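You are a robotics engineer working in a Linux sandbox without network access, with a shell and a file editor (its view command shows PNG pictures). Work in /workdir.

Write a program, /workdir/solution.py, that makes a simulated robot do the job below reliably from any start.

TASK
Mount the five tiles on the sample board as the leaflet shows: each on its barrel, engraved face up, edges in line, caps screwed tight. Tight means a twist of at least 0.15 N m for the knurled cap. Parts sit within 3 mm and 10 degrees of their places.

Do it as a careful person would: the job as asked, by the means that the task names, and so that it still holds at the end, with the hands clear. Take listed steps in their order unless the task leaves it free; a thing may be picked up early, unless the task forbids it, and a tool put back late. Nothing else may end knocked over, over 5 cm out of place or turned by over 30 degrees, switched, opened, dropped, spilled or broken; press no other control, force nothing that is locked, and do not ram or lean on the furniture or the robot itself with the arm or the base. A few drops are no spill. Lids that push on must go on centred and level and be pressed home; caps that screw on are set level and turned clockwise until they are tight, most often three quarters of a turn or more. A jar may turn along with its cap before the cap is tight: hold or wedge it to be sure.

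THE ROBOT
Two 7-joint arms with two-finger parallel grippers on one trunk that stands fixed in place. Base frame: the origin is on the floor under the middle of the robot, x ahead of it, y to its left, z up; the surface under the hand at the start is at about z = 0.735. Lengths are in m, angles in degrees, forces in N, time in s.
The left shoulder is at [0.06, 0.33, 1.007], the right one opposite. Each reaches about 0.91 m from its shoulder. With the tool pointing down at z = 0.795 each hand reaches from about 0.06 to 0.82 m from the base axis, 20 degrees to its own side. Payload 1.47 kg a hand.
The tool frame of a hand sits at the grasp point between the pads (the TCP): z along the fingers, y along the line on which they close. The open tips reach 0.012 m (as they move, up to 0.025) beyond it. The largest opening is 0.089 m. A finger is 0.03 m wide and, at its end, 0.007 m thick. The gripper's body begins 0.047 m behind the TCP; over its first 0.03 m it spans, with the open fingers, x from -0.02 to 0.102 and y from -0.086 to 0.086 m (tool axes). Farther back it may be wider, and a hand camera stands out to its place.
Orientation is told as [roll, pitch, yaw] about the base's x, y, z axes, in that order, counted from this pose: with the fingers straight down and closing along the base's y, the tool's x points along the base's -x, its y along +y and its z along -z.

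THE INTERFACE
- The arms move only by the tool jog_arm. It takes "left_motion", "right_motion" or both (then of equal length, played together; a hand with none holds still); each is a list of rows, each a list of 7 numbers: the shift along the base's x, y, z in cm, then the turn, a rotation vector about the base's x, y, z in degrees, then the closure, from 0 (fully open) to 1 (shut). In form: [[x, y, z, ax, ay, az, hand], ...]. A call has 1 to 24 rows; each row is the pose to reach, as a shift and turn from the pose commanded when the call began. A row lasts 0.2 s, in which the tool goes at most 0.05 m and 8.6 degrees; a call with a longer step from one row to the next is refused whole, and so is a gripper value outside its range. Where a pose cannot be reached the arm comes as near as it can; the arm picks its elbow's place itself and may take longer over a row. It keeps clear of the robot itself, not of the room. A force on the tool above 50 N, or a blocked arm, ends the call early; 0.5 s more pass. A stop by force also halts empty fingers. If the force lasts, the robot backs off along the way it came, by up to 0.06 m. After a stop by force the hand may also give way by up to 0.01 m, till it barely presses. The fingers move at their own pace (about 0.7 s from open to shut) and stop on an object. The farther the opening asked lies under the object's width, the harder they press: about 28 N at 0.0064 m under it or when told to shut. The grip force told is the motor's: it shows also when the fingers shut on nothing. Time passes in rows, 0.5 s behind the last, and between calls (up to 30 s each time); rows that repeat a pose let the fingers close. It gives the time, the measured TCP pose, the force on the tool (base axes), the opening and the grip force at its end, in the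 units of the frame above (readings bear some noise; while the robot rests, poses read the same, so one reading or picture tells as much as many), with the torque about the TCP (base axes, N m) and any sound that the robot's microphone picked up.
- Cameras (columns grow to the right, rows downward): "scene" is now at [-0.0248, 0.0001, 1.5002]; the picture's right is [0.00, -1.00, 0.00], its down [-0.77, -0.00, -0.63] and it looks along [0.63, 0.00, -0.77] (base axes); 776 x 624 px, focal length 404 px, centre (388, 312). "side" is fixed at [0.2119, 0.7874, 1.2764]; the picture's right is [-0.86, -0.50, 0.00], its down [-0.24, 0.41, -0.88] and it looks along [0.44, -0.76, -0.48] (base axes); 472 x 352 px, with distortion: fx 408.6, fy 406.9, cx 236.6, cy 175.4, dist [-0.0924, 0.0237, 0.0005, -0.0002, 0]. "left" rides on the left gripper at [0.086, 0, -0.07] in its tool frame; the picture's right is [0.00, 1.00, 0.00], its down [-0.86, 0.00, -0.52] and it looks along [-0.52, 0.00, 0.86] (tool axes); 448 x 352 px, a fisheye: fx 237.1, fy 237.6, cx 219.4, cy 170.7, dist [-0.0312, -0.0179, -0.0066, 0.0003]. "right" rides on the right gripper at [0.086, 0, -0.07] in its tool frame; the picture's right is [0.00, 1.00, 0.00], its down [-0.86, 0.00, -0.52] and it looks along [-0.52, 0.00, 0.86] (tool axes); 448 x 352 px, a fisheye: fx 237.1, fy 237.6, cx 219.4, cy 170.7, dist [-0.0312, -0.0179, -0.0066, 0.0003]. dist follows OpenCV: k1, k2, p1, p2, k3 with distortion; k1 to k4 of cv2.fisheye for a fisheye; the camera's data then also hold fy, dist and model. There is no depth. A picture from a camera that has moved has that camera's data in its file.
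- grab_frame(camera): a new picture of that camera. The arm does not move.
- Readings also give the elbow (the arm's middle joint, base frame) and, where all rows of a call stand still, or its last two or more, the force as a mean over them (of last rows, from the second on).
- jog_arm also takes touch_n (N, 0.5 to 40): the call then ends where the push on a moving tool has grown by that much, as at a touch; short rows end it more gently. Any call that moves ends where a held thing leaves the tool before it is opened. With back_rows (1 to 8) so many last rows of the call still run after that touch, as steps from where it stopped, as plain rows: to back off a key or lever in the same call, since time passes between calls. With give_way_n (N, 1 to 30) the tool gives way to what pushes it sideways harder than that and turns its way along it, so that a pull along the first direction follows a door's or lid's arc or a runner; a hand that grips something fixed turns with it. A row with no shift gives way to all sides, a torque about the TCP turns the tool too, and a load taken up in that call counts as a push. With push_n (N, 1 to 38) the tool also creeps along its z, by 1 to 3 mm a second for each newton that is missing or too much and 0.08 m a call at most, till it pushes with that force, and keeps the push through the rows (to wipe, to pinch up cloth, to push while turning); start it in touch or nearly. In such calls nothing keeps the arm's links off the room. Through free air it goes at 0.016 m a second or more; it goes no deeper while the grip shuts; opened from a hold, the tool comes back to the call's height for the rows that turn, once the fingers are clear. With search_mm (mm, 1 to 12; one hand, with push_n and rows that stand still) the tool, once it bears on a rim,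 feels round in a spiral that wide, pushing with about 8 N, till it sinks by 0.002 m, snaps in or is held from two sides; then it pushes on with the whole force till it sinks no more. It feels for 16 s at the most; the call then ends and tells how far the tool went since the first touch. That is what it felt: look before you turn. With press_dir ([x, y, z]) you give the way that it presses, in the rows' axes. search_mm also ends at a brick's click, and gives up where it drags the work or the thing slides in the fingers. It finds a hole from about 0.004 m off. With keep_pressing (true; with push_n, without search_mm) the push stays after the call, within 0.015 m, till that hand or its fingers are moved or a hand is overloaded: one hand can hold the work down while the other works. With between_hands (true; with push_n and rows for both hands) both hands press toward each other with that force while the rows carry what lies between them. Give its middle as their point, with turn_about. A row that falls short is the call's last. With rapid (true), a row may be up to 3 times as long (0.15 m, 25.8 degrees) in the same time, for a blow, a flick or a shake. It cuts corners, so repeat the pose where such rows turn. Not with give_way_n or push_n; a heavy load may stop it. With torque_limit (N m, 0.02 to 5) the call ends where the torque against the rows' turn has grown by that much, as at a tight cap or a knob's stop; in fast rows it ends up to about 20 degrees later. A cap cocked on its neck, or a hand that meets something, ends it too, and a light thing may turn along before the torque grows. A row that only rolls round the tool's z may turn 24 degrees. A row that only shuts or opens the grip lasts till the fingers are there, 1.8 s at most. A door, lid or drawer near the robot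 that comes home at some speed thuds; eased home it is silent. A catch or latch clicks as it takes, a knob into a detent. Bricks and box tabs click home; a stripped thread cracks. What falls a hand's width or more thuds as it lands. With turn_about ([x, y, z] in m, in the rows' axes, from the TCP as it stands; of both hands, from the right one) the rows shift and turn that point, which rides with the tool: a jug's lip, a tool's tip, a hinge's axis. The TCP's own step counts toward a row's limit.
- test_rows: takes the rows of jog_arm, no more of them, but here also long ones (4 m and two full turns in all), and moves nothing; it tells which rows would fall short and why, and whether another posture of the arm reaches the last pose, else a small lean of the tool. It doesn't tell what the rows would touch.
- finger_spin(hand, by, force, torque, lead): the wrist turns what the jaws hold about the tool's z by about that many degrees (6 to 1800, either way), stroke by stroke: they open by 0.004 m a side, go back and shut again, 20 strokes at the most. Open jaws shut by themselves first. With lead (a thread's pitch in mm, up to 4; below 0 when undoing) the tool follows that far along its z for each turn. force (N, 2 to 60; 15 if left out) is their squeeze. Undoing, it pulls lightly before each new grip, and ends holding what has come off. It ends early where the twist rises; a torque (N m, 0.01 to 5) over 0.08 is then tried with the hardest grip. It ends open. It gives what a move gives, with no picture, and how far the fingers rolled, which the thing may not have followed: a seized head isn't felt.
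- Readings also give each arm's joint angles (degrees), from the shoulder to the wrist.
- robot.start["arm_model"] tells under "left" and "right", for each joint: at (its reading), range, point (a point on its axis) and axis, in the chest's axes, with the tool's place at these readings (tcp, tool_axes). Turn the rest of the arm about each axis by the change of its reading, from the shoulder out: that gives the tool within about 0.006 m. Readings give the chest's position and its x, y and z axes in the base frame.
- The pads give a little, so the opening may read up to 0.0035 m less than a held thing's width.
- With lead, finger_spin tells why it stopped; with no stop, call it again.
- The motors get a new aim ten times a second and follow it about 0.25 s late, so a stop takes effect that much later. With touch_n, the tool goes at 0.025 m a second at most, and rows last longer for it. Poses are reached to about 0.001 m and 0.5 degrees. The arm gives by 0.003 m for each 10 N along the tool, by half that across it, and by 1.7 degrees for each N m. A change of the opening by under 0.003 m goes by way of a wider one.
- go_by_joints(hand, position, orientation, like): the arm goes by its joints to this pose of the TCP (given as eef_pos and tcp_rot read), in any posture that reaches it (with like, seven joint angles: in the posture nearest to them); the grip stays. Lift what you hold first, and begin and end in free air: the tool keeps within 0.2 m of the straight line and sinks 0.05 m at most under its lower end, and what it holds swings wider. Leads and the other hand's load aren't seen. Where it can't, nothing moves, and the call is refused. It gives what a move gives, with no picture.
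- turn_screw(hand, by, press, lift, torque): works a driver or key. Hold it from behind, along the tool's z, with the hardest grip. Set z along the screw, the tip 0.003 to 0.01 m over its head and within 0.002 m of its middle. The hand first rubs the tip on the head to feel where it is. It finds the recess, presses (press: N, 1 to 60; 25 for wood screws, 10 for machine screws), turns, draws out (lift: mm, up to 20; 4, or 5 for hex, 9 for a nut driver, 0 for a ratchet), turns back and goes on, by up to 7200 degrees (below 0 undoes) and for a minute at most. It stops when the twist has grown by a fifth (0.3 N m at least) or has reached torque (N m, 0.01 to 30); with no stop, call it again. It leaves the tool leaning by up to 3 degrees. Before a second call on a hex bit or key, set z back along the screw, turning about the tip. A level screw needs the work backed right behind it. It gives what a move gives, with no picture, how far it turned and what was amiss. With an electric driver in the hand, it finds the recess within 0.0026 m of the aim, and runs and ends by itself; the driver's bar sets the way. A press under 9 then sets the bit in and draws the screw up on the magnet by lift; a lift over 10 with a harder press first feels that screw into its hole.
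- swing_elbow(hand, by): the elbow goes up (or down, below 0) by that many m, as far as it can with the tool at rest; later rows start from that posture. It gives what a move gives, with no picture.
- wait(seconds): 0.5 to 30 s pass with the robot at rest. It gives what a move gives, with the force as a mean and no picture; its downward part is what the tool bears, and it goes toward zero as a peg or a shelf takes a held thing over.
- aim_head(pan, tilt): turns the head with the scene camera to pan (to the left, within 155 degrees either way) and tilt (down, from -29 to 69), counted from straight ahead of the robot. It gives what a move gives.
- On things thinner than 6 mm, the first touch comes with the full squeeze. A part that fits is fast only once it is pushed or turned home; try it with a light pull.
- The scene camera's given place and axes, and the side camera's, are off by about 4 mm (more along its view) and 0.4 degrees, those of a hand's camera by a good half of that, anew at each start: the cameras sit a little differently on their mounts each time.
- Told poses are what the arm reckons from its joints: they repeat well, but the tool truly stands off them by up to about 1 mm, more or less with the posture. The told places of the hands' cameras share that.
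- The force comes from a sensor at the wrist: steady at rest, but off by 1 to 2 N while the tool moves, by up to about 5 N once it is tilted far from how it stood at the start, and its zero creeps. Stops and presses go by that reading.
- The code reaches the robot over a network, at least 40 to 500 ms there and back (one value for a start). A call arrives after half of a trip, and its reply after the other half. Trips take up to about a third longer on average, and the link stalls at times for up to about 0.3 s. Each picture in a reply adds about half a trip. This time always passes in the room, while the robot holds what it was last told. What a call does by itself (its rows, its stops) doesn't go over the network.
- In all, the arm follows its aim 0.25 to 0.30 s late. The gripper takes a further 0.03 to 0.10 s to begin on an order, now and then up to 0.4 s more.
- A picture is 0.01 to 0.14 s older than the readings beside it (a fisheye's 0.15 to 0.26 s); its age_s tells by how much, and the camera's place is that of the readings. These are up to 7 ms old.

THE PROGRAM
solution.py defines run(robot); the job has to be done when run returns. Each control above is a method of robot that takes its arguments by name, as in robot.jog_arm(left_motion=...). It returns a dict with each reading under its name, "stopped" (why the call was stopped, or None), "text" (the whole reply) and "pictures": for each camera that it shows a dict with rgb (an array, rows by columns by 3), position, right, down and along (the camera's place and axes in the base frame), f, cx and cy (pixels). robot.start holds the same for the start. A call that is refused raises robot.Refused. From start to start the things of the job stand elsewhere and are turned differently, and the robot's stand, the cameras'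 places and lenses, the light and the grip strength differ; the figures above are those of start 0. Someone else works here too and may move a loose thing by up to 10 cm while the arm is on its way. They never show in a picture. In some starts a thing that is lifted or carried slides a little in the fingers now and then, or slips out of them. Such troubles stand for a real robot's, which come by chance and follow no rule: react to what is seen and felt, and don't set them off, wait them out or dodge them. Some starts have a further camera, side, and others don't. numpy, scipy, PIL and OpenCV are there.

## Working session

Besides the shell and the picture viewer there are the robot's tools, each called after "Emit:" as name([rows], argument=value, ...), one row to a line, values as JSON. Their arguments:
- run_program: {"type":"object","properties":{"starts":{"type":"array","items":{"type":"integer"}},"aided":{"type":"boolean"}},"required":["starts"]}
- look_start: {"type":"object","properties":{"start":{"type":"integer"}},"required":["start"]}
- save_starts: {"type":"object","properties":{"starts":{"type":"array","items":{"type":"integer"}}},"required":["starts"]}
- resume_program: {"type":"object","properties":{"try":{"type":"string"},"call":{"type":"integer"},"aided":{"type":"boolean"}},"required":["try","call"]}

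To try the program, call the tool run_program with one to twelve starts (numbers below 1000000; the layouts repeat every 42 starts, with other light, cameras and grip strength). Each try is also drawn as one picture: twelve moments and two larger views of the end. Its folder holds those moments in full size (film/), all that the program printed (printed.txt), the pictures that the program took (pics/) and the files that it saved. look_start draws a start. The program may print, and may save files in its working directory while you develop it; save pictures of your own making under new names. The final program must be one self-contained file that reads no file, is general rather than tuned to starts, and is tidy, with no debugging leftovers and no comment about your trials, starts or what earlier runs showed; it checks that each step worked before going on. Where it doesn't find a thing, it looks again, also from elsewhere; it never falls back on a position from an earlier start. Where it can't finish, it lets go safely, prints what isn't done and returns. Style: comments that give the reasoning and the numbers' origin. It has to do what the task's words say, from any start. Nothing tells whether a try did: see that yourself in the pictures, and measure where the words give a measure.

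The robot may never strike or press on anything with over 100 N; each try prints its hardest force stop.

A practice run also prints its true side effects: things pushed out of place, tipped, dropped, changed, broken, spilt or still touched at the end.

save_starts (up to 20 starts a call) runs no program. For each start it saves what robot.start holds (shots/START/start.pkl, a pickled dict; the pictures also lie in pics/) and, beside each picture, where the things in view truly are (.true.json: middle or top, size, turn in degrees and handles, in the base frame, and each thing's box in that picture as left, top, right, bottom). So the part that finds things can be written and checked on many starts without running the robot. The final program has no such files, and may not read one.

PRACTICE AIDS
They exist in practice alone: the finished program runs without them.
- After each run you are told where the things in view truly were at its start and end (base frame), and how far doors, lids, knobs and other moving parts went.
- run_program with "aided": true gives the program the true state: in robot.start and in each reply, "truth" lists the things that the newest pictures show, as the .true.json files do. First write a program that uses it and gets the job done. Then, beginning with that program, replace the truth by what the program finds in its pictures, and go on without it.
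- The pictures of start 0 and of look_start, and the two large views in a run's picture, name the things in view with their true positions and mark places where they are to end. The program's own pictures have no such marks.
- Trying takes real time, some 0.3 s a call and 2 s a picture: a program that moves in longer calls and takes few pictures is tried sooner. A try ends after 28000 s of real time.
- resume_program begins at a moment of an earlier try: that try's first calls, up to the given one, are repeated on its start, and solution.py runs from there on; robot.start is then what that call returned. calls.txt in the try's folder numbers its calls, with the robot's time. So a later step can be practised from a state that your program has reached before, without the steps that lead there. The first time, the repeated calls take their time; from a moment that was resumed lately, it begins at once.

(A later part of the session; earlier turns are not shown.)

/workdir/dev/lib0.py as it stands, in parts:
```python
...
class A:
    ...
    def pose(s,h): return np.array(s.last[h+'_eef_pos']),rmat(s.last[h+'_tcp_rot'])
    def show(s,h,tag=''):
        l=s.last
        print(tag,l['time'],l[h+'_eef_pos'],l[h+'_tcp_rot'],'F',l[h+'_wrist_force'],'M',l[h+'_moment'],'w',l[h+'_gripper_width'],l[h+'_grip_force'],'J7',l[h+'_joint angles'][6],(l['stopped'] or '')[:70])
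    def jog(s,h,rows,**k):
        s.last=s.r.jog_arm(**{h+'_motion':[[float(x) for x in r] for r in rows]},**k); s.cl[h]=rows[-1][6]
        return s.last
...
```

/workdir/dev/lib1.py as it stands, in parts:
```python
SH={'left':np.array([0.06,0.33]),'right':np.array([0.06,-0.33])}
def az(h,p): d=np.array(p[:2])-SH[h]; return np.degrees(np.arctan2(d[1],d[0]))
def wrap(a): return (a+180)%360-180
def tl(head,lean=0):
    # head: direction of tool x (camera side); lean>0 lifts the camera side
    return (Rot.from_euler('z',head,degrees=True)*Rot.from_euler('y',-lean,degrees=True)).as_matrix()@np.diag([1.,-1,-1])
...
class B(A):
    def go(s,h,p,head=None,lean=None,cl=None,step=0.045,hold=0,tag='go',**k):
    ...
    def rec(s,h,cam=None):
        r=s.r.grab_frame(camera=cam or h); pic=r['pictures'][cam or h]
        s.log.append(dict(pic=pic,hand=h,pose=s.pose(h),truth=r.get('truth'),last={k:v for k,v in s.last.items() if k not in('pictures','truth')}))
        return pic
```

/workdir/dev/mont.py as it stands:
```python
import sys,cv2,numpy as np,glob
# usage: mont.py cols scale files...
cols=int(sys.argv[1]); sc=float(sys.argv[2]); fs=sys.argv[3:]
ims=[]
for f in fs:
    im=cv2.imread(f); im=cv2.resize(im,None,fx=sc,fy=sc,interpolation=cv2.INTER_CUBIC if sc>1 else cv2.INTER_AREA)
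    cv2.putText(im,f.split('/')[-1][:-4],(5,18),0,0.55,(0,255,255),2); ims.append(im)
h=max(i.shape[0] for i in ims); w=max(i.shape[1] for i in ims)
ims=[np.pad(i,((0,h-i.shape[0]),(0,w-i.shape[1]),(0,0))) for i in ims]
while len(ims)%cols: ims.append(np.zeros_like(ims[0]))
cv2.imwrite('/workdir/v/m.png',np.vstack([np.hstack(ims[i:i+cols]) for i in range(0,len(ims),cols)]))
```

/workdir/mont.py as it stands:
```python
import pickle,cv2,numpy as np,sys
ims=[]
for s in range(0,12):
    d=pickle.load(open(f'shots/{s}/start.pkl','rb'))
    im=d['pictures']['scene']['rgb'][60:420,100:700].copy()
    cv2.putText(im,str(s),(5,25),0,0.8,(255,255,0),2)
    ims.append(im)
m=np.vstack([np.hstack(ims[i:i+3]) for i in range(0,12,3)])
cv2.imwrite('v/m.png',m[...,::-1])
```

```bash
cd /workdir; d=$(ls -d runs/* | tail -1); grep -vE '^(left_|right_|chest|head|time|left joints|      )' $d/printed.txt | cut -c1-200
```

```text
go 145.3 [0.6479, 0.2055, 0.8298] [0.1, -0.1, 180.0] F [0.3, -0.1, 0.4] M [0.02, 0.04, -0.01] w 0.0213 27.9 J7 6.7 
rot 147.3 [0.6473, 0.2054, 0.8304] [0.1, 0.0, -47.9] F [0.1, -0.2, 0.2] M [0.04, 0.02, 0.0] w 0.0213 27.7 J7 127.8 
go 148.3 [0.6498, 0.2046, 0.8095] [0.1, 0.0, -48.0] F [0.2, -0.2, 0.1] M [0.04, 0.03, 0.0] w 0.0213 27.6 J7 127.1 
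set 150.1 [0.6494, 0.2042, 0.8024] [0.1, 0.0, -48.1] F [0.2, 0.0, 0.6] M [0.01, 0.02, -0.02] w 0.0213 27.4 J7 126.9 stopped in row 6 (left hand): the force on the tool changed by as much
    [('grey ', [0.659, 0.081, 0.763], -89.0), ('white', [0.649, 0.205, 0.767], 30.0), ('knurl', [0.649, 0.205, 0.782], -5.0)]
turn 153.9 [0.6494, 0.2048, 0.8015] [-0.2, -0.3, 24.1] F [-0.6, 2.0, 0.2] M [0.1, -0.01, -0.01] w 0.0213 28.0 J7 -134.1 
    [('grey ', [0.659, 0.081, 0.763], -89.0), ('white', [0.649, 0.205, 0.767], 30.0), ('knurl', [0.649, 0.205, 0.781], 68.0)]
back+shut 158.7 [0.649, 0.204, 0.7994] [0.1, 0.0, -47.8] F [-0.3, 0.3, 0.2] M [0.0, 0.0, 0.02] w 0.022 27.6 J7 127.7 
turn 161.7 [0.6491, 0.2047, 0.7986] [0.1, -0.3, 24.3] F [-1.7, 1.9, 0.1] M [0.1, -0.01, -0.02] w 0.022 28.3 J7 -133.8 
    [('grey ', [0.659, 0.081, 0.763], -89.0), ('white', [0.649, 0.205, 0.767], 30.0), ('knurl', [0.648, 0.205, 0.78], 140.0)]
back+shut 166.8 [0.6489, 0.204, 0.7996] [-0.1, -0.3, -47.6] F [0.5, 0.2, 0.2] M [0.03, 0.0, -0.01] w 0.0215 28.0 J7 127.1 
turn 170.2 [0.6487, 0.2045, 0.7991] [0.2, -0.1, 23.8] F [-3.9, 1.4, 0.6] M [-0.04, 0.03, 0.0] w 0.0213 27.7 J7 -133.8 
    [('grey ', [0.659, 0.081, 0.763], -89.0), ('white', [0.649, 0.205, 0.767], 30.0), ('knurl', [0.648, 0.205, 0.78], -143.0)]
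back+shut 175.0 [0.6487, 0.2042, 0.7995] [0.2, -0.1, -47.6] F [0.0, 0.3, 0.4] M [0.04, -0.01, 0.03] w 0.022 27.7 J7 127.0 
turn 178.0 [0.6489, 0.2046, 0.7985] [0.0, -0.2, 24.0] F [-1.2, 1.3, 0.4] M [0.04, 0.04, -0.02] w 0.022 28.0 J7 -133.9 
    [('grey ', [0.659, 0.081, 0.763], -89.0), ('white', [0.649, 0.205, 0.767], 30.0), ('knurl', [0.648, 0.205, 0.779], -72.0)]
back+shut 183.1 [0.6493, 0.2034, 0.8002] [-0.2, -0.3, -47.9] F [-0.1, 0.1, 0.2] M [0.0, 0.0, -0.02] w 0.022 28.0 J7 127.1 
slow turn 189.8 [0.6489, 0.2045, 0.7992] [0.1, 0.0, 23.9] F [-3.9, 1.6, 1.2] M [0.05, 0.07, 0.04] w 0.0213 27.7 J7 -134.4 
    [('grey ', [0.659, 0.081, 0.763], -89.0), ('white', [0.649, 0.205, 0.767], 30.0), ('knurl', [0.648, 0.205, 0.778], 9.0)]
step 190.6 [0.649, 0.2044, 0.7992] [0.2, 0.1, 20.0] F [-1.6, 1.3, 0.3] M [-0.01, 0.01, 0.05] w 0.0213 28.2 J7 -137.9 
    [('grey ', [0.659, 0.081, 0.763], -89.0), ('white', [0.649, 0.205, 0.767], 30.0), ('knurl', [0.648, 0.205, 0.778], 5.0)]
step 191.4 [0.649, 0.2044, 0.7992] [0.3, 0.1, 16.5] F [-1.0, 2.5, 0.5] M [-0.03, -0.05, 0.05] w 0.0213 27.6 J7 -141.0 
    [('grey ', [0.659, 0.081, 0.763], -89.0), ('white', [0.649, 0.205, 0.767], 30.0), ('knurl', [0.648, 0.205, 0.778], 1.0)]
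step 192.2 [0.6489, 0.2044, 0.7991] [0.1, -0.1, 12.2] F [-3.2, 2.4, 1.0] M [0.11, 0.1, 0.06] w 0.0213 28.1 J7 -144.9 
    [('grey ', [0.659, 0.081, 0.763], -89.0), ('white', [0.649, 0.205, 0.767], 30.0), ('knurl', [0.648, 0.205, 0.778], -3.0)]
step 193.0 [0.649, 0.2044, 0.7991] [0.2, 0.0, 8.2] F [-2.5, 2.3, 0.5] M [0.02, 0.01, 0.07] w 0.0213 27.7 J7 -148.5 
    [('grey ', [0.659, 0.081, 0.763], -89.0), ('white', [0.649, 0.205, 0.767], 30.0), ('knurl', [0.648, 0.205, 0.778], -6.0)]
step 193.8 [0.649, 0.2043, 0.7991] [0.3, 0.0, 4.5] F [-0.5, 2.9, 0.2] M [0.03, 0.01, 0.12] w 0.0213 27.6 J7 -151.7 
    [('grey ', [0.659, 0.081, 0.763], -89.0), ('white', [0.649, 0.205, 0.767], 30.0), ('knurl', [0.648, 0.205, 0.778], -10.0)]
step 194.7 [0.649, 0.2043, 0.7991] [0.2, 0.2, 0.5] F [-3.4, 2.6, 1.2] M [0.14, -0.01, 0.11] w 0.0213 28.2 J7 -155.5 
    [('grey ', [0.659, 0.081, 0.763], -89.0), ('white', [0.649, 0.205, 0.767], 30.0), ('knurl', [0.648, 0.205, 0.778], -13.0)]
step 195.6 [0.649, 0.2044, 0.7991] [0.0, 0.0, -3.6] F [-0.5, 2.9, 0.3] M [0.03, -0.04, 0.1] w 0.0215 27.8 J7 -159.3 
    [('grey ', [0.659, 0.081, 0.763], -89.0), ('white', [0.649, 0.205, 0.767], 30.0), ('knurl', [0.648, 0.205, 0.778], -16.0)]
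step 196.4 [0.649, 0.2043, 0.7991] [0.1, 0.0, -7.6] F [-1.2, 2.6, 0.7] M [0.12, -0.03, 0.14] w 0.0215 28.2 J7 -162.8 
    [('grey ', [0.659, 0.081, 0.763], -89.0), ('white', [0.649, 0.205, 0.767], 30.0), ('knurl', [0.648, 0.205, 0.778], -19.0)]
step 197.2 [0.6492, 0.2043, 0.7991] [-0.1, -0.1, -11.3] F [-0.4, 2.3, 0.2] M [0.16, -0.03, 0.18] w 0.0215 27.6 J7 -166.3 
    [('grey ', [0.659, 0.081, 0.763], -89.0), ('white', [0.649, 0.205, 0.767], 30.0), ('knurl', [0.648, 0.205, 0.778], -22.0)]
step 198.0 [0.6494, 0.2041, 0.7991] [0.1, 0.0, -15.2] F [-0.2, 2.7, 0.4] M [0.14, -0.05, 0.18] w 0.0215 27.7 J7 -169.7 
    [('grey ', [0.659, 0.081, 0.763], -89.0), ('white', [0.649, 0.205, 0.767], 30.0), ('knurl', [0.648, 0.205, 0.778], -24.0)]
step 198.8 [0.6495, 0.204, 0.7989] [0.2, 0.0, -19.6] F [-0.1, 1.1, 0.3] M [-0.02, 0.0, 0.14] w 0.022 28.1 J7 -173.5 
    [('grey ', [0.659, 0.081, 0.763], -89.0), ('white', [0.649, 0.205, 0.767], 30.0), ('knurl', [0.648, 0.205, 0.778], -24.0)]
step 199.7 [0.6492, 0.2042, 0.7988] [-0.1, -0.2, -23.8] F [-0.2, 0.6, 0.5] M [0.06, -0.04, 0.12] w 0.022 27.9 J7 -175.4 
    [('grey ', [0.659, 0.081, 0.763], -89.0), ('white', [0.649, 0.205, 0.767], 30.0), ('knurl', [0.648, 0.205, 0.778], -25.0)]
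step 200.5 [0.6489, 0.2041, 0.7988] [0.2, -0.1, -27.4] F [-1.2, 1.9, 0.4] M [0.01, 0.0, 0.08] w 0.022 27.8 J7 -174.7 
    [('grey ', [0.659, 0.081, 0.763], -89.0), ('white', [0.649, 0.205, 0.767], 30.0), ('knurl', [0.648, 0.205, 0.778], -25.0)]
step 201.3 [0.6488, 0.2041, 0.7988] [0.1, -0.1, -31.8] F [-0.6, 1.1, 0.3] M [0.11, -0.02, 0.01] w 0.0215 27.6 J7 -175.3 
    [('grey ', [0.659, 0.081, 0.763], -89.0), ('white', [0.649, 0.205, 0.767], 30.0), ('knurl', [0.648, 0.205, 0.778], -25.0)]
open 202.3 [0.6488, 0.2034, 0.799] [0.1, -0.1, -31.8] F [-0.2, -0.2, 0.2] M [0.04, -0.04, -0.01] w 0.0335 0.1 J7 -175.3 
go 203.5 [0.6489, 0.2034, 0.8604] [0.1, -0.1, -31.8] F [-0.3, -0.2, 0.2] M [0.02, -0.04, 0.0] w 0.0335 0.1 J7 -175.1 
```

```bash
cd /workdir; cat > dev/e5.py <<'E'
def run(robot):
    a=B(robot); h='left'; a.cl[h]=1
    S=np.array([0.6488-0.0012,0.2052])
    def tt(): print('   ',[(t['name'][:5],t['centre'],t['yaw']) for t in a.last['truth'] if np.linalg.norm(np.array(t['centre'][:2])-S)<0.01 or 'board' in t['name']])
    a.go(h,[*S,0.83],0,0)
    a.jog(h,[[0,0,0,0,0,22*k,1] for k in range(1,7)]); a.show(h,'rot')
    S=np.array([0.6492,0.2041])
    a.go(h,[*S,0.810],hold=1)
    a.go(h,[*S,0.797],step=0.002,touch_n=3,tag='set'); tt()
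    n=12
    for st in range(5):
        a.jog(h,[[0,0,-0.03-0.1*24*k/360,0,0,-24*k,1] for k in range(1,n+1)],torque_limit=0.06); a.show(h,'turn')
        a.jog(h,[[0,0,0,0,0,0,0.62]])
        dz=(0.798-a.pose(h)[0][2])*100
        if st==4: n=6
        a.jog(h,[[0,0,dz*k/n,0,0,24*k,0.62] for k in range(1,n+1)]+[[0,0,dz,0,0,24*n,1]])
    tt()
    for tq in (0.17,0.22,0.3,0.5):
        a.last=robot.finger_spin(hand=h,by=120,force=60,torque=tq,lead=1); print(a.last['text'][:400].split('time:')[0]); a.show(h,'spin'); tt()
        print({k:v for k,v in a.last.items() if not k.startswith(('left','right','text','truth','chest','head'))})
    a.jog(h,[[0,0,0,0,0,0,1]]); a.show(h,'shut'); tt()
    for i in range(16):
        a.jog(h,[[0,0,0,0,0,-2,1]]); a.show(h,'step')
    tt()
    for i in range(4):
        a.jog(h,[[0,0,0,0,0,-8*k,1] for k in range(1,3)],torque_limit=0.2); a.show(h,'fast'); tt()
    a.jog(h,[[0,0,0,0,0,0,0.62]]); a.show(h,'open')
    a.go(h,[*a.pose(h)[0][:2],0.86],hold=1); a.rec(h)
    print(' '*4000)
E
cat dev/lib0.py dev/lib1.py dev/vis0.py dev/e5.py > solution.py
```

```text
(no output)
```

Emit:
resume_program(try="runs/006_start0", call=109, aided=true)

```text
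start 0: the program ran to its end; ended at 262 s after 47 calls; force stops 0; side effects: none; picture: runs/010_start0/film.png
truly, at the start (base frame, m): grey sample board middle [0.66, 0.08, 0.763], turned -90.0 degrees; short barrel middle [0.481, 0.322, 0.742], turned 103.0 degrees; white tile middle [0.698, 0.388, 0.739], turned 55.0 degrees; tall barrel middle [0.549, -0.056, 0.749], turned 36.0 degrees; red tile middle [0.79, 0.264, 0.739], turned 65.0 degrees; short barrel middle [0.867, -0.179, 0.742], turned -146.0 degrees; beige tile middle [0.619, -0.414, 0.739], turned 4.0 degrees; tall barrel middle [0.513, -0.215, 0.749], turned 22.0 degrees; teal tile middle [0.514, 0.188, 0.739], turned 82.0 degrees; short barrel middle [0.792, -0.2, 0.742], turned 135.0 degrees; black tile middle [0.712, -0.15, 0.739], turned -143.0 degrees; knurled cap middle [0.579, 0.295, 0.742], turned -139.0 degrees; knurled cap middle [0.543, 0.352, 0.742], turned -57.0 degrees; knurled cap middle [0.472, -0.29, 0.742], turned 14.0 degrees; knurled cap middle [0.511, 0.007, 0.742], turned 154.0 degrees; knurled cap middle [0.68, -0.348, 0.742], turned 178.0 degrees
truly, at the end (base frame, m): grey sample board middle [0.658, 0.08, 0.763], turned -90.0 degrees; white tile middle [0.648, 0.204, 0.767], turned 0.0 degrees; tall barrel middle [0.549, -0.056, 0.749], turned 36.0 degrees; red tile middle [0.79, 0.264, 0.739], turned 65.0 degrees; short barrel middle [0.867, -0.179, 0.742], turned -146.0 degrees; beige tile middle [0.619, -0.414, 0.739], turned 4.0 degrees; tall barrel middle [0.513, -0.215, 0.749], turned 22.0 degrees; teal tile middle [0.514, 0.188, 0.739], turned 82.0 degrees; short barrel middle [0.792, -0.2, 0.742], turned 135.0 degrees; black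 tile middle [0.712, -0.15, 0.739], turned -143.0 degrees; knurled cap middle [0.648, 0.203, 0.778], turned -28.0 degrees; knurled cap middle [0.543, 0.352, 0.742], turned -57.0 degrees; knurled cap middle [0.472, -0.29, 0.742], turned 14.0 degrees; knurled cap middle [0.511, 0.007, 0.742], turned 154.0 degrees; knurled cap middle [0.68, -0.348, 0.742], turned 178.0 degrees; leaflet middle [0.98, 0.124, 0.868], turned -99.0 degrees
```

```bash
cd /workdir; d=$(ls -d runs/* | tail -1); grep -vE '^(left_|right_|chest|head|time|left joints|      )' $d/printed.txt | cut -c1-260 | tail -n +6 | sed 's/\[0.6[0-9]*, 0.2[0-9]*, /[/'
```

```text
turn 153.9 [0.8015] [-0.2, -0.3, 24.1] F [-0.6, 2.0, 0.2] M [0.1, -0.01, -0.01] w 0.0213 28.0 J7 -134.1 
turn 161.7 [0.7969] [0.0, -0.3, 23.9] F [-1.4, 1.5, 0.0] M [0.11, -0.01, -0.02] w 0.022 28.3 J7 -133.9 
turn 171.1 [0.7964] [0.1, 0.0, 31.2] F [-1.4, 0.7, 0.2] M [-0.02, -0.01, -0.03] w 0.0213 28.3 J7 -127.7 stopped in row 12 (left hand): the torque grew by the amount asked; th
turn 179.1 [0.7964] [0.3, -0.2, 31.0] F [-0.4, -0.7, 0.4] M [0.05, -0.05, -0.02] w 0.0215 28.2 J7 -127.0 
turn 186.9 [0.7969] [0.1, -0.3, 31.2] F [-0.4, -0.6, 0.3] M [0.06, -0.05, -0.03] w 0.0215 27.9 J7 -127.2 
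    [('grey ', [0.659, 0.081, 0.763], -89.0), ('white', [0.767], 1.0), ('knurl', [0.649, 0.205, 0.778], 10.0)]

spin 203.7 [0.7981] [0.0, -0.1, 148.1] F [-0.2, -0.2, 0.2] M [0.03, -0.03, -0.01] w 0.0325 0.1 J7 -21.4 the twist at the wrist rose to the torque asked for
    [('grey ', [0.659, 0.081, 0.763], -89.0), ('white', [0.767], 1.0), ('knurl', [0.649, 0.205, 0.778], -17.0)]
{'stopped': 'the twist at the wrist rose to the torque asked for', 'time': 203.7, 'fingers rolled': 10.0, 'strokes': 2, 'pictures': {}}

spin 216.6 [0.7981] [-0.1, -0.1, 138.8] F [-0.1, -0.3, 0.2] M [0.05, -0.02, -0.01] w 0.0325 0.0 J7 -29.7 the twist at the wrist rose to the torque asked for
    [('grey ', [0.659, 0.081, 0.763], -89.0), ('white', [0.767], 1.0), ('knurl', [0.649, 0.205, 0.778], -24.0)]
{'stopped': 'the twist at the wrist rose to the torque asked for', 'time': 216.6, 'fingers rolled': 1.0, 'strokes': 2, 'pictures': {}}

spin 225.7 [0.7982] [0.2, 0.0, 18.7] F [-0.1, -0.5, 0.3] M [0.07, -0.02, -0.01] w 0.0325 0.0 J7 -135.8 
    [('grey ', [0.659, 0.081, 0.763], -89.0), ('white', [0.767], 1.0), ('knurl', [0.649, 0.205, 0.778], -26.0)]
{'stopped': None, 'time': 225.7, 'fingers rolled': 120.0, 'strokes': 2, 'pictures': {}}

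spin 241.8 [0.7985] [0.1, -0.3, 19.1] F [-0.1, -0.5, 0.3] M [0.07, -0.02, -0.01] w 0.0325 0.1 J7 -134.9 
    [('grey ', [0.659, 0.081, 0.763], -89.0), ('white', [0.767], 1.0), ('knurl', [0.648, 0.205, 0.778], -26.0)]
{'stopped': None, 'time': 241.8, 'fingers rolled': 120.0, 'strokes': 2, 'pictures': {}}
shut 243.1 [0.7985] [0.1, -0.3, 19.1] F [-1.2, 0.1, 1.4] M [-0.02, -0.07, -0.02] w 0.0213 28.2 J7 -134.9 
    [('grey ', [0.659, 0.081, 0.763], -89.0), ('white', [0.767], 1.0), ('knurl', [0.648, 0.205, 0.778], -26.0)]
step 243.9 [0.7986] [0.1, -0.3, 17.4] F [0.5, -1.0, 0.5] M [0.11, -0.04, 0.14] w 0.0213 28.0 J7 -136.5 
step 244.7 [0.7986] [0.1, -0.3, 15.7] F [0.6, -0.8, 0.5] M [0.03, -0.04, 0.17] w 0.0215 27.3 J7 -138.0 
step 245.5 [0.7986] [0.1, -0.4, 13.5] F [-0.3, -0.6, 0.5] M [0.09, -0.04, 0.22] w 0.0215 27.9 J7 -140.0 
step 246.3 [0.7986] [0.0, -0.4, 11.8] F [0.7, -0.8, 0.5] M [0.06, -0.02, 0.2] w 0.0215 28.1 J7 -141.6 
step 247.2 [0.7986] [0.0, -0.4, 9.5] F [-0.3, -0.4, 0.3] M [0.06, -0.03, 0.19] w 0.022 27.8 J7 -143.7 
step 248.0 [0.7986] [0.1, 0.0, 7.6] F [0.1, -0.2, 1.3] M [0.07, -0.01, 0.18] w 0.022 28.0 J7 -145.6 
step 248.8 [0.7986] [0.1, -0.1, 5.6] F [-0.1, -0.5, 0.7] M [0.05, -0.02, 0.17] w 0.022 27.7 J7 -147.3 
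step 249.6 [0.7986] [0.1, -0.1, 3.5] F [0.0, -0.6, 0.4] M [0.05, -0.02, 0.15] w 0.022 28.2 J7 -149.2 
step 250.4 [0.7986] [0.1, -0.1, 1.5] F [-0.4, -0.7, 0.7] M [0.08, -0.04, 0.1] w 0.022 27.9 J7 -151.0 
step 251.2 [0.7985] [0.1, -0.1, -0.7] F [0.5, -0.8, 0.5] M [0.0, 0.0, 0.06] w 0.022 28.0 J7 -153.0 
step 252.1 [0.7985] [0.1, -0.1, -2.8] F [-0.1, -0.1, 0.7] M [-0.02, -0.04, 0.06] w 0.022 27.8 J7 -154.8 
step 252.9 [0.7985] [0.2, -0.1, -4.9] F [0.0, -0.3, 0.5] M [0.07, -0.01, 0.03] w 0.0215 27.8 J7 -156.8 
step 253.7 [0.7985] [0.2, -0.1, -6.9] F [-0.7, -0.2, 0.7] M [0.0, -0.08, 0.0] w 0.0215 27.5 J7 -158.6 
step 254.5 [0.7985] [0.2, -0.1, -8.8] F [-0.1, -0.5, 0.4] M [0.05, -0.04, 0.0] w 0.0215 28.0 J7 -160.3 
step 255.3 [0.7985] [0.2, 0.0, -10.6] F [-0.2, -0.7, 0.6] M [0.02, -0.02, 0.06] w 0.0215 28.2 J7 -162.0 
step 256.1 [0.7985] [0.2, -0.1, -12.8] F [0.1, -0.6, 0.5] M [0.02, -0.03, 0.12] w 0.0213 28.3 J7 -164.0 
    [('grey ', [0.659, 0.081, 0.763], -89.0), ('white', [0.767], 1.0), ('knurl', [0.648, 0.205, 0.778], -28.0)]
fast 257.2 [0.7985] [0.4, 0.0, -28.6] F [-1.7, 0.0, 0.5] M [0.13, -0.04, 0.03] w 0.022 28.0 J7 -174.9 
    [('grey ', [0.659, 0.081, 0.763], -89.0), ('white', [0.767], 1.0), ('knurl', [0.648, 0.205, 0.778], -28.0)]
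fast 258.2 [0.7978] [0.2, -0.2, -45.2] F [-3.4, -2.5, 0.4] M [-0.04, 0.19, 0.01] w 0.0215 27.3 J7 -175.3 
    [('grey ', [0.658, 0.079, 0.763], -89.0), ('white', [0.767], 1.0), ('knurl', [0.647, 0.203, 0.778], -28.0)]
fast 259.1 [0.7979] [0.1, -0.2, -45.2] F [-1.4, -2.7, 0.5] M [0.0, -0.07, 0.01] w 0.0213 27.8 J7 -175.1 
    [('grey ', [0.658, 0.08, 0.763], -90.0), ('white', [0.767], 0.0), ('knurl', [0.648, 0.203, 0.778], -28.0)]
fast 259.9 [0.7979] [0.0, -0.2, -45.2] F [-1.6, -2.7, 0.4] M [0.02, -0.02, 0.01] w 0.0213 27.9 J7 -175.1 
    [('grey ', [0.658, 0.08, 0.763], -90.0), ('white', [0.767], 0.0), ('knurl', [0.648, 0.203, 0.778], -28.0)]
open 260.9 [0.7986] [0.0, -0.3, -45.2] F [0.1, -0.3, 0.2] M [0.05, 0.0, -0.02] w 0.0335 0.0 J7 -175.3 
go 262.0 [0.8493] [0.3, -0.3, -44.6] F [-0.1, -0.1, 0.6] M [0.03, -0.03, -0.01] w 0.0335 0.0 J7 -175.1 
```

```bash
cd /workdir; python3 - <<'E'
import json,glob,numpy as np,pickle
ST=np.array([[-.1247,-.009],[-.06235,.027],[0,-.009],[.06235,.027],[.1247,-.009]])
out={}
for s in range(40):
    th={}
    for f in glob.glob(f'/workdir/shots/{s}/pics/*.true.json'):
        for t in json.load(open(f))['things']:
            th[(t['name'],tuple(t['centre']))]=t
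    out[s]=list(th.values())
    b=[t for t in th.values() if 'board' in t['name']][0]
    a=np.radians(b['yaw']); R=np.array([[np.cos(a),-np.sin(a)],[np.sin(a),np.cos(a)]])
    P=ST@R.T+b['centre'][:2]
    dl=np.linalg.norm(P-[.06,.33],axis=1);dr=np.linalg.norm(P-[.06,-.33],axis=1)
    m=np.minimum(dl,dr).max()
    ps=np.array([t['centre'][:2] for t in th.values() if 'board' not in t['name']]); q=np.abs((ps-b['centre'][:2])@R)-[.17,.068]
    if m>0.69: print(s,m.round(3),np.minimum(dl,dr).round(3),(dl<.715).sum(),(dr<.715).sum(), np.linalg.norm(np.maximum(q,0),axis=1).min().round(3))
pickle.dump(out,open('dev/truth40.pkl','wb'))
L=pickle.load(open('runs/008_start0/log.pkl','rb'))
print([t for t in L[-1]['truth'] if t['name']=='leaflet'])
E
cat > dev/e6.py <<'E'
def reach(h,p,head,lean):
    z=tl(head,lean)[:,2]; v=np.array(p)-0.247*z-[*SH[h],1.007]; vz=v@z
    return np.hypot(np.linalg.norm(v-vz*z)-0.076,vz)
PARK={'left':([0.25,0.52,1.0],135),'right':([0.25,-0.52,1.0],-135)}
def run(robot):
    a=B(robot); T=robot.start['truth']; rng=np.random.default_rng(int(T[0]['centre'][0]*1e3))
    a.go('left',*PARK['left'],0); a.go('right',*PARK['right'],0)
    a.rec('left','scene')
    b=[t for t in T if 'board' in t['name']][0]; c=np.array(b['centre'][:2])
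    h='left' if c[1]>0 else 'right'
    for f in (-90,0,90):
        hd=az(h,c)+f; p=[*(c-0.05*np.array([np.cos(np.radians(hd)),np.sin(np.radians(hd))])),0.88]
        a.go(h,p,hd,0,hold=1); a.rec(h); a.log[-1]['kind']='board'
    a.go(h,*PARK[h],0)
    for h,sg in (('left',1),('right',-1)):
        ps=[t for t in T if 'board' not in t['name'] and 'leaf' not in t['name'] and sg*(t['centre'][1]-0.05)>0]
        ps=[ps[i] for i in rng.permutation(len(ps))[:5]]
        ps.sort(key=lambda t:-sg*t['centre'][1])
        for t in ps:
            p=[*(t['centre'][:2]+rng.normal(0,0.004,2)),0.835]
            hd=az(h,p)+rng.uniform(-100,100); lean=0
            if reach(h,p,hd,0)>0.638:
                hd=az(h,p)+rng.uniform(-25,25)
                while reach(h,p,hd,lean)>0.638: lean+=2
            if t['centre'][0]>0.72 and -0.2<t['centre'][1]<0.45 and lean<15: lean=15; hd=az(h,p)
            a.go(h,p,hd,lean,hold=1); a.rec(h); a.log[-1]['kind']=t
        a.go(h,*PARK[h],0)
    pickle.dump((T,a.log),open('log.pkl','wb'))
    print(' '*4000)
E
cat dev/lib0.py dev/lib1.py dev/vis0.py dev/e6.py > solution.py; python3 dev/mont.py 1 1 $(ls runs/005_start0/pics/*scene.png | tail -1)
```

```text
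0 0.7 [0.604 0.654 0.642 0.7   0.656] 5 1 0.043
1 0.694 [0.593 0.644 0.633 0.693 0.694] 5 0 0.056
4 0.764 [0.764 0.705 0.65  0.599 0.54 ] 3 4 0.118
8 0.706 [0.706 0.65  0.658 0.604 0.625] 5 2 0.042
9 0.747 [0.511 0.557 0.628 0.677 0.747] 4 3 0.048
10 0.72 [0.659 0.698 0.671 0.72  0.705] 4 0 0.063
15 0.703 [0.622 0.667 0.648 0.703 0.683] 5 1 0.052
20 0.698 [0.579 0.643 0.652 0.698 0.651] 3 3 0.049
25 0.721 [0.721 0.684 0.612 0.583 0.512] 4 2 0.066
28 0.767 [0.532 0.577 0.648 0.697 0.767] 4 3 0.077
30 0.703 [0.652 0.703 0.674 0.672 0.612] 3 3 0.066
31 0.709 [0.514 0.559 0.626 0.64  0.709] 5 4 0.094
32 0.698 [0.641 0.698 0.688 0.695 0.641] 3 3 0.069
[{'name': 'leaflet', 'centre': [0.98, 0.124, 0.868], 'size': [0.42, 0.193, 0.265], 'yaw': -99.0, 'tilt': 0, 'foot_top_z': [0.735, 1.0]}]
```

View /workdir/v/m.png

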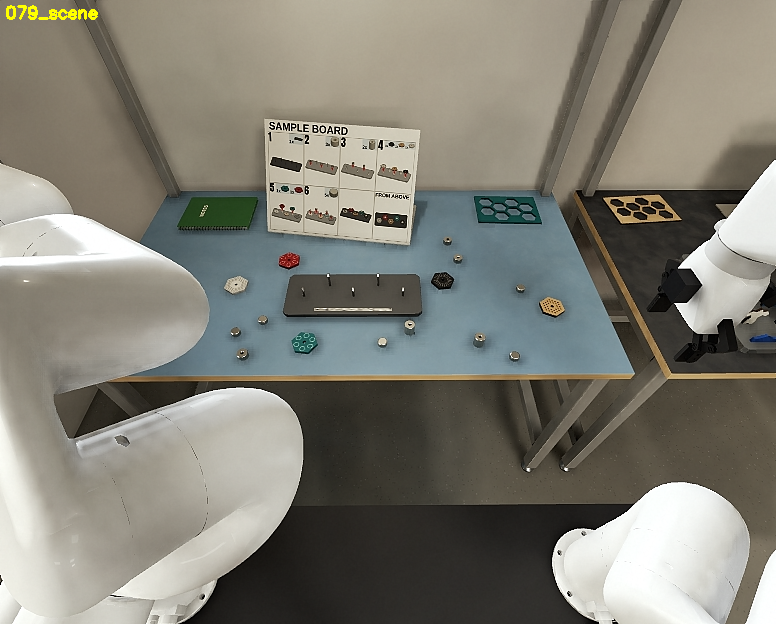

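```bash
cd /workdir; python3 - <<'E'
s=open('dev/e6.py').read()
s=s.replace("def run(robot):","""def park(a,h):
    sg=1 if h=='left' else -1
    p,hd=[0.25,0.52*sg,1.0],90*sg
    q=a.pose(h)[0]
    if q[2]<0.9: a.go(h,[q[0]-0.03,q[1],0.93])
    a.last=a.r.go_by_joints(hand=h,position=p,orientation=[0,0,wrap(hd-180)],like=[-45,-35,0,140,0,75,45]); a.show(h,'park'); print(a.last[h+'_joint angles'],a.last[h+'_elbow'])
def run(robot):""")
s=s.replace("a.go('left',*PARK['left'],0); a.go('right',*PARK['right'],0)","park(a,'left');park(a,'right')").replace("a.go(h,*PARK[h],0)","park(a,h)")
open('dev/e6.py','w').write(s)
E
cat dev/lib0.py dev/lib1.py dev/vis0.py dev/e6.py > solution.py
```

```text
(no output)
```

Emit:
run_program(starts=[1,3,4,9], aided=true)

```text
start 1: the program ran to its end; ended at 79 s after 36 calls; force stops 0; side effects: none; picture: runs/011_start1/film.png
truly, at the start (base frame, m): grey sample board middle [0.682, 0.174, 0.763], turned -80.0 degrees; short barrel middle [0.719, 0.616, 0.742], turned -121.0 degrees; white tile middle [0.851, 0.547, 0.739], turned 140.0 degrees; tall barrel middle [0.479, 0.441, 0.749], turned 80.0 degrees; red tile middle [0.546, 0.585, 0.739], turned 94.0 degrees; short barrel middle [0.511, 0.091, 0.742], turned 77.0 degrees; beige tile middle [0.643, -0.078, 0.739], turned 116.0 degrees; tall barrel middle [0.584, -0.227, 0.749], turned -166.0 degrees; teal tile middle [0.728, 0.42, 0.739], turned -55.0 degrees; short barrel middle [0.724, -0.086, 0.742], turned 85.0 degrees; black tile middle [0.777, -0.287, 0.739], turned 74.0 degrees; knurled cap middle [0.648, 0.483, 0.742], turned -104.0 degrees; knurled cap middle [0.538, 0.277, 0.742], turned 172.0 degrees; knurled cap middle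 [0.479, 0.291, 0.742], turned 10.0 degrees; knurled cap middle [0.491, -0.191, 0.742], turned 125.0 degrees; knurled cap middle [0.669, -0.232, 0.742], turned 143.0 degrees
truly, at the end (base frame, m): grey sample board middle [0.682, 0.174, 0.763], turned -80.0 degrees; short barrel middle [0.719, 0.616, 0.742], turned -121.0 degrees; white tile middle [0.851, 0.547, 0.739], turned 140.0 degrees; tall barrel middle [0.479, 0.441, 0.749], turned 80.0 degrees; red tile middle [0.546, 0.585, 0.739], turned 94.0 degrees; short barrel middle [0.511, 0.091, 0.742], turned 77.0 degrees; beige tile middle [0.643, -0.078, 0.739], turned 116.0 degrees; tall barrel middle [0.584, -0.227, 0.749], turned -166.0 degrees; teal tile middle [0.728, 0.42, 0.739], turned -55.0 degrees; short barrel middle [0.724, -0.086, 0.742], turned 85.0 degrees; black tile middle [0.777, -0.287, 0.739], turned 74.0 degrees; knurled cap middle [0.648, 0.483, 0.742], turned -104.0 degrees; knurled cap middle [0.538, 0.277, 0.742], turned 172.0 degrees; knurled cap middle [0.479, 0.291, 0.742], turned 10.0 degrees; knurled cap middle [0.491, -0.191, 0.742], turned 125.0 degrees; knurled cap middle [0.669, -0.232, 0.742], turned 143.0 degrees

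start 3: the program ran to its end; ended at 70 s after 37 calls; force stops 0; side effects: none; picture: runs/011_start3/film.png
truly, at the start (base frame, m): grey sample board middle [0.507, 0.095, 0.763], turned -86.0 degrees; short barrel middle [0.473, 0.364, 0.742], turned -70.0 degrees; white tile middle [0.438, 0.537, 0.739], turned 5.0 degrees; tall barrel middle [0.486, 0.457, 0.749], turned 137.0 degrees; red tile middle [0.661, 0.413, 0.739], turned 122.0 degrees; short barrel middle [0.367, -0.146, 0.742], turned 85.0 degrees; beige tile middle [0.526, -0.401, 0.739], turned -140.0 degrees; tall barrel middle [0.387, 0.019, 0.749], turned 80.0 degrees; teal tile middle [0.351, 0.122, 0.739], turned -81.0 degrees; short barrel middle [0.32, -0.154, 0.742], turned 164.0 degrees; black tile middle [0.538, -0.234, 0.739], turned 173.0 degrees; knurled cap middle [0.351, 0.194, 0.742], turned 178.0 degrees; knurled cap middle [0.479, 0.317, 0.742], turned 163.0 degrees; knurled cap middle [0.455, -0.323, 0.742], turned -95.0 degrees; knurled cap middle [0.407, -0.339, 0.742], turned 16.0 degrees; knurled cap middle [0.504, -0.17, 0.742], turned 21.0 degrees
truly, at the end (base frame, m): grey sample board middle [0.507, 0.095, 0.763], turned -86.0 degrees; short barrel middle [0.473, 0.364, 0.742], turned -70.0 degrees; white tile middle [0.438, 0.537, 0.739], turned 5.0 degrees; tall barrel middle [0.486, 0.457, 0.749], turned 137.0 degrees; red tile middle [0.661, 0.413, 0.739], turned 122.0 degrees; short barrel middle [0.367, -0.146, 0.742], turned 85.0 degrees; beige tile middle [0.526, -0.401, 0.739], turned -140.0 degrees; tall barrel middle [0.387, 0.019, 0.749], turned 80.0 degrees; teal tile middle [0.351, 0.122, 0.739], turned -81.0 degrees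; short barrel middle [0.32, -0.154, 0.742], turned 164.0 degrees; black tile middle [0.538, -0.234, 0.739], turned 173.0 degrees; knurled cap middle [0.351, 0.194, 0.742], turned 178.0 degrees; knurled cap middle [0.479, 0.317, 0.742], turned 163.0 degrees; knurled cap middle [0.455, -0.323, 0.742], turned -95.0 degrees; knurled cap middle [0.407, -0.339, 0.742], turned 16.0 degrees; knurled cap middle [0.504, -0.17, 0.742], turned 21.0 degrees

start 4: the program ran to its end; ended at 60 s after 36 calls; force stops 0; side effects: none; picture: runs/011_start4/film.png
truly, at the start (base frame, m): grey sample board middle [0.631, 0.012, 0.763], turned 177.0 degrees; short barrel middle [0.65, 0.348, 0.742], turned -101.0 degrees; white tile middle [0.645, 0.436, 0.739], turned 60.0 degrees; tall barrel middle [0.765, 0.191, 0.749], turned -132.0 degrees; red tile middle [0.536, 0.358, 0.739], turned -124.0 degrees; short barrel middle [0.531, -0.362, 0.742], turned 127.0 degrees; beige tile middle [0.658, -0.198, 0.739], turned 93.0 degrees; tall barrel middle [0.807, -0.29, 0.749], turned -34.0 degrees; teal tile middle [0.636, 0.208, 0.739], turned -102.0 degrees; short barrel middle [0.631, -0.264, 0.742], turned -177.0 degrees; black tile middle [0.869, -0.386, 0.739], turned -120.0 degrees; knurled cap middle [0.795, 0.267, 0.742], turned -94.0 degrees; knurled cap middle [0.69, 0.574, 0.742], turned -155.0 degrees; knurled cap middle [0.575, -0.202, 0.742], turned 53.0 degrees; knurled cap middle [0.582, -0.456, 0.742], turned -74.0 degrees; knurled cap middle [0.75, -0.249, 0.742], turned 1.0 degrees
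truly, at the end (base frame, m): grey sample board middle [0.631, 0.012, 0.763], turned 177.0 degrees; short barrel middle [0.65, 0.348, 0.742], turned -101.0 degrees; white tile middle [0.645, 0.436, 0.739], turned 60.0 degrees; tall barrel middle [0.765, 0.191, 0.749], turned -132.0 degrees; red tile middle [0.536, 0.358, 0.739], turned -124.0 degrees; short barrel middle [0.531, -0.362, 0.742], turned 127.0 degrees; beige tile middle [0.658, -0.198, 0.739], turned 93.0 degrees; tall barrel middle [0.807, -0.29, 0.749], turned -34.0 degrees; teal tile middle [0.636, 0.208, 0.739], turned -102.0 degrees; short barrel middle [0.631, -0.264, 0.742], turned -177.0 degrees; black tile middle [0.869, -0.386, 0.739], turned -120.0 degrees; knurled cap middle [0.795, 0.267, 0.742], turned -94.0 degrees; knurled cap middle [0.69, 0.574, 0.742], turned -155.0 degrees; knurled cap middle [0.575, -0.202, 0.742], turned 53.0 degrees; knurled cap middle [0.582, -0.456, 0.742], turned -74.0 degrees; knurled cap middle [0.75, -0.249, 0.742], turned 1.0 degrees

start 9: the program ran to its end; ended at 69 s after 36 calls; force stops 0; side effects: none; picture: runs/011_start9/film.png
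truly, at the start (base frame, m): grey sample board middle [0.62, 0.053, 0.763], turned -8.0 degrees; short barrel middle [0.592, 0.444, 0.742], turned -86.0 degrees; white tile middle [0.602, 0.206, 0.739], turned -17.0 degrees; tall barrel middle [0.561, 0.516, 0.749], turned -152.0 degrees; red tile middle [0.655, 0.329, 0.739], turned -144.0 degrees; short barrel middle [0.626, -0.078, 0.742], turned -133.0 degrees; beige tile middle [0.682, -0.438, 0.739], turned 115.0 degrees; tall barrel middle [0.642, -0.156, 0.749], turned 23.0 degrees; teal tile middle [0.48, 0.246, 0.739], turned 44.0 degrees; short barrel middle [0.536, -0.245, 0.742], turned -2.0 degrees; black tile middle [0.775, -0.086, 0.739], turned 7.0 degrees; knurled cap middle [0.527, 0.401, 0.742], turned 77.0 degrees; knurled cap middle [0.649, 0.543, 0.742], turned -155.0 degrees; knurled cap middle [0.559, -0.304, 0.742], turned 117.0 degrees; knurled cap middle [0.756, -0.192, 0.742], turned -31.0 degrees; knurled cap middle [0.842, -0.179, 0.742], turned 112.0 degrees
truly, at the end (base frame, m): grey sample board middle [0.62, 0.053, 0.763], turned -8.0 degrees; short barrel middle [0.592, 0.444, 0.742], turned -86.0 degrees; white tile middle [0.602, 0.206, 0.739], turned -17.0 degrees; tall barrel middle [0.561, 0.516, 0.749], turned -152.0 degrees; red tile middle [0.655, 0.329, 0.739], turned -144.0 degrees; short barrel middle [0.626, -0.078, 0.742], turned -133.0 degrees; beige tile middle [0.682, -0.438, 0.739], turned 115.0 degrees; tall barrel middle [0.642, -0.156, 0.749], turned 23.0 degrees; teal tile middle [0.48, 0.246, 0.739], turned 44.0 degrees; short barrel middle [0.536, -0.245, 0.742], turned -2.0 degrees; black tile middle [0.775, -0.086, 0.739], turned 7.0 degrees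; knurled cap middle [0.527, 0.401, 0.742], turned 77.0 degrees; knurled cap middle [0.649, 0.543, 0.742], turned -155.0 degrees; knurled cap middle [0.559, -0.304, 0.742], turned 117.0 degrees; knurled cap middle [0.756, -0.192, 0.742], turned -31.0 degrees; knurled cap middle [0.842, -0.179, 0.742], turned 112.0 degrees
```

```bash
cd /workdir; ls runs; d=$(ls -d runs/* | tail -1); cut -c1-170 $d/printed.txt | head -30
```

```text
002_start1
004_start0
005_start0
006_start0
007_start0
008_start0
009_start0
010_start0
011_start1
011_start3
011_start4
011_start9
park 4.8 [0.25, 0.5201, 0.9995] [-0.1, -0.3, -89.8] F [0.2, -0.1, 0.0] M [0.0, 0.03, 0.0] w 0.0888 0.1 J7 44.5 
[-46.1, -42.0, 0.7, 146.9, 0.6, 75.4, 44.5] [-0.0489, 0.2162, 1.2602]
park 9.5 [0.2501, -0.5199, 0.9996] [0.0, 0.2, 90.0] F [-0.5, 0.2, 0.2] M [-0.03, -0.08, 0.0] w 0.0888 0.1 J7 44.5 
[-46.0, -42.4, 1.0, 147.2, 0.5, 75.1, 44.5] [-0.0499, -0.2149, 1.2591]
go 17.4 [0.6413, 0.0982, 0.8799] [0.1, -0.2, 63.5] F [0.0, 0.1, 0.2] M [-0.01, -0.01, 0.01] w 0.0888 0.1 J7 -85.9 
go 21.3 [0.5757, 0.0755, 0.8801] [0.2, 0.1, 154.1] F [0.0, 0.2, 0.2] M [-0.02, 0.0, 0.01] w 0.0888 0.1 J7 3.4 
go 25.2 [0.5977, 0.0086, 0.8799] [-0.3, -0.2, -116.4] F [0.1, 0.1, 0.0] M [-0.02, 0.01, 0.0] w 0.0888 0.1 J7 92.6 
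go 26.9 [0.5679, 0.0086, 0.9293] [0.1, 0.1, -116.5] F [0.2, 0.2, -0.4] M [-0.03, 0.04, 0.0] w 0.0888 0.0 J7 94.6 
park 29.7 [0.2496, 0.5199, 1.0] [-0.1, -0.1, -90.0] F [0.3, 0.2, 0.4] M [-0.02, 0.05, 0.0] w 0.0888 0.0 J7 44.0 
[-46.6, -42.2, 1.2, 147.0, 0.8, 75.4, 44.0] [-0.048, 0.214, 1.2592]
go 33.4 [0.6492, 0.5408, 0.8341] [0.1, 0.1, 176.3] F [0.0, 0.2, 0.1] M [-0.03, 0.01, 0.0] w 0.0888 0.0 J7 -19.0 
go 36.9 [0.56, 0.5236, 0.8353] [0.0, -0.2, -113.6] F [0.3, 0.2, 0.2] M [-0.03, 0.04, 0.01] w 0.0888 0.0 J7 44.9 
go 39.4 [0.5245, 0.4047, 0.8356] [-0.1, 0.4, -147.9] F [0.2, 0.4, 0.3] M [-0.06, 0.04, 0.0] w 0.0888 0.1 J7 24.9 
go 42.1 [0.6632, 0.3307, 0.8347] [0.2, -0.4, 170.7] F [0.3, 0.1, 0.3] M [-0.02, 0.04, 0.0] w 0.0888 0.1 J7 -3.6 
go 44.6 [0.6046, 0.2099, 0.8349] [-0.1, 0.1, 142.0] F [0.2, 0.1, 0.3] M [-0.01, 0.02, 0.01] w 0.0888 0.0 J7 -16.1 
go 46.5 [0.5736, 0.2098, 0.9304] [-0.2, 0.1, 142.1] F [0.2, 0.2, 0.2] M [-0.01, 0.06, 0.01] w 0.0888 0.1 J7 -19.6 
park 49.0 [0.2496, 0.5199, 1.0004] [-0.1, 0.1, -90.0] F [0.3, 0.3, 0.0] M [-0.03, 0.04, 0.0] w 0.0888 0.0 J7 43.8 
[-47.3, -42.4, 1.8, 147.1, 1.1, 75.3, 43.8] [-0.0468, 0.2119, 1.2591]
go 52.6 [0.6923, -0.4281, 0.8353] [-0.1, -0.2, 177.7] F [-0.4, 0.2, -0.1] M [-0.03, -0.07, -0.01] w 0.0888 0.1 J7 0.8 
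go 55.3 [0.551, -0.299, 0.8344] [-0.1, 0.0, 132.6] F [0.0, 0.3, -0.4] M [-0.05, 0.0, 0.0] w 0.0888 0.2 J7 54.8 
go 57.6 [0.5324, -0.2448, 0.8354] [0.1, -0.2, 115.1] F [-0.3, 0.0, -0.2] M [0.01, -0.04, 0.0] w 0.0888 0.1 J7 78.2 
go 61.0 [0.8445, -0.1827, 0.8337] [0.2, 21.9, 178.1] F [-0.8, 0.3, -0.7] M [-0.05, -0.13, -0.02] w 0.0888 0.0 J7 23.9 
go 64.3 [0.6381, -0.1586, 0.8361] [-0.4, 0.1, -115.0] F [-0.2, 0.1, -0.5] M [0.01, -0.01, 0.0] w 0.0888 0.0 J7 -31.3 
go 66.2 [0.6075, -0.1592, 0.9293] [0.1, 0.4, -115.1] F [-0.9, -0.1, -0.3] M [0.0, -0.12, 0.01] w 0.0888 0.0 J7 -33.9 
park 68.9 [0.2496, -0.5201, 1.0006] [0.0, 0.0, 89.8] F [-0.2, 0.1, -0.4] M [-0.01, -0.03, 0.01] w 0.0888 0.0 J7 44.4 
[-46.3, -42.3, 0.9, 147.0, 0.7, 75.3, 44.4] [-0.049, -0.2151, 1.2589]
                                                                                                                                                                          
```

```bash
cd /workdir; python3 dev/mont.py 2 0.9 $(for d in runs/011_*; do ls $d/pics/*scene.png | tail -1; done)
```

```text
(no output)
```

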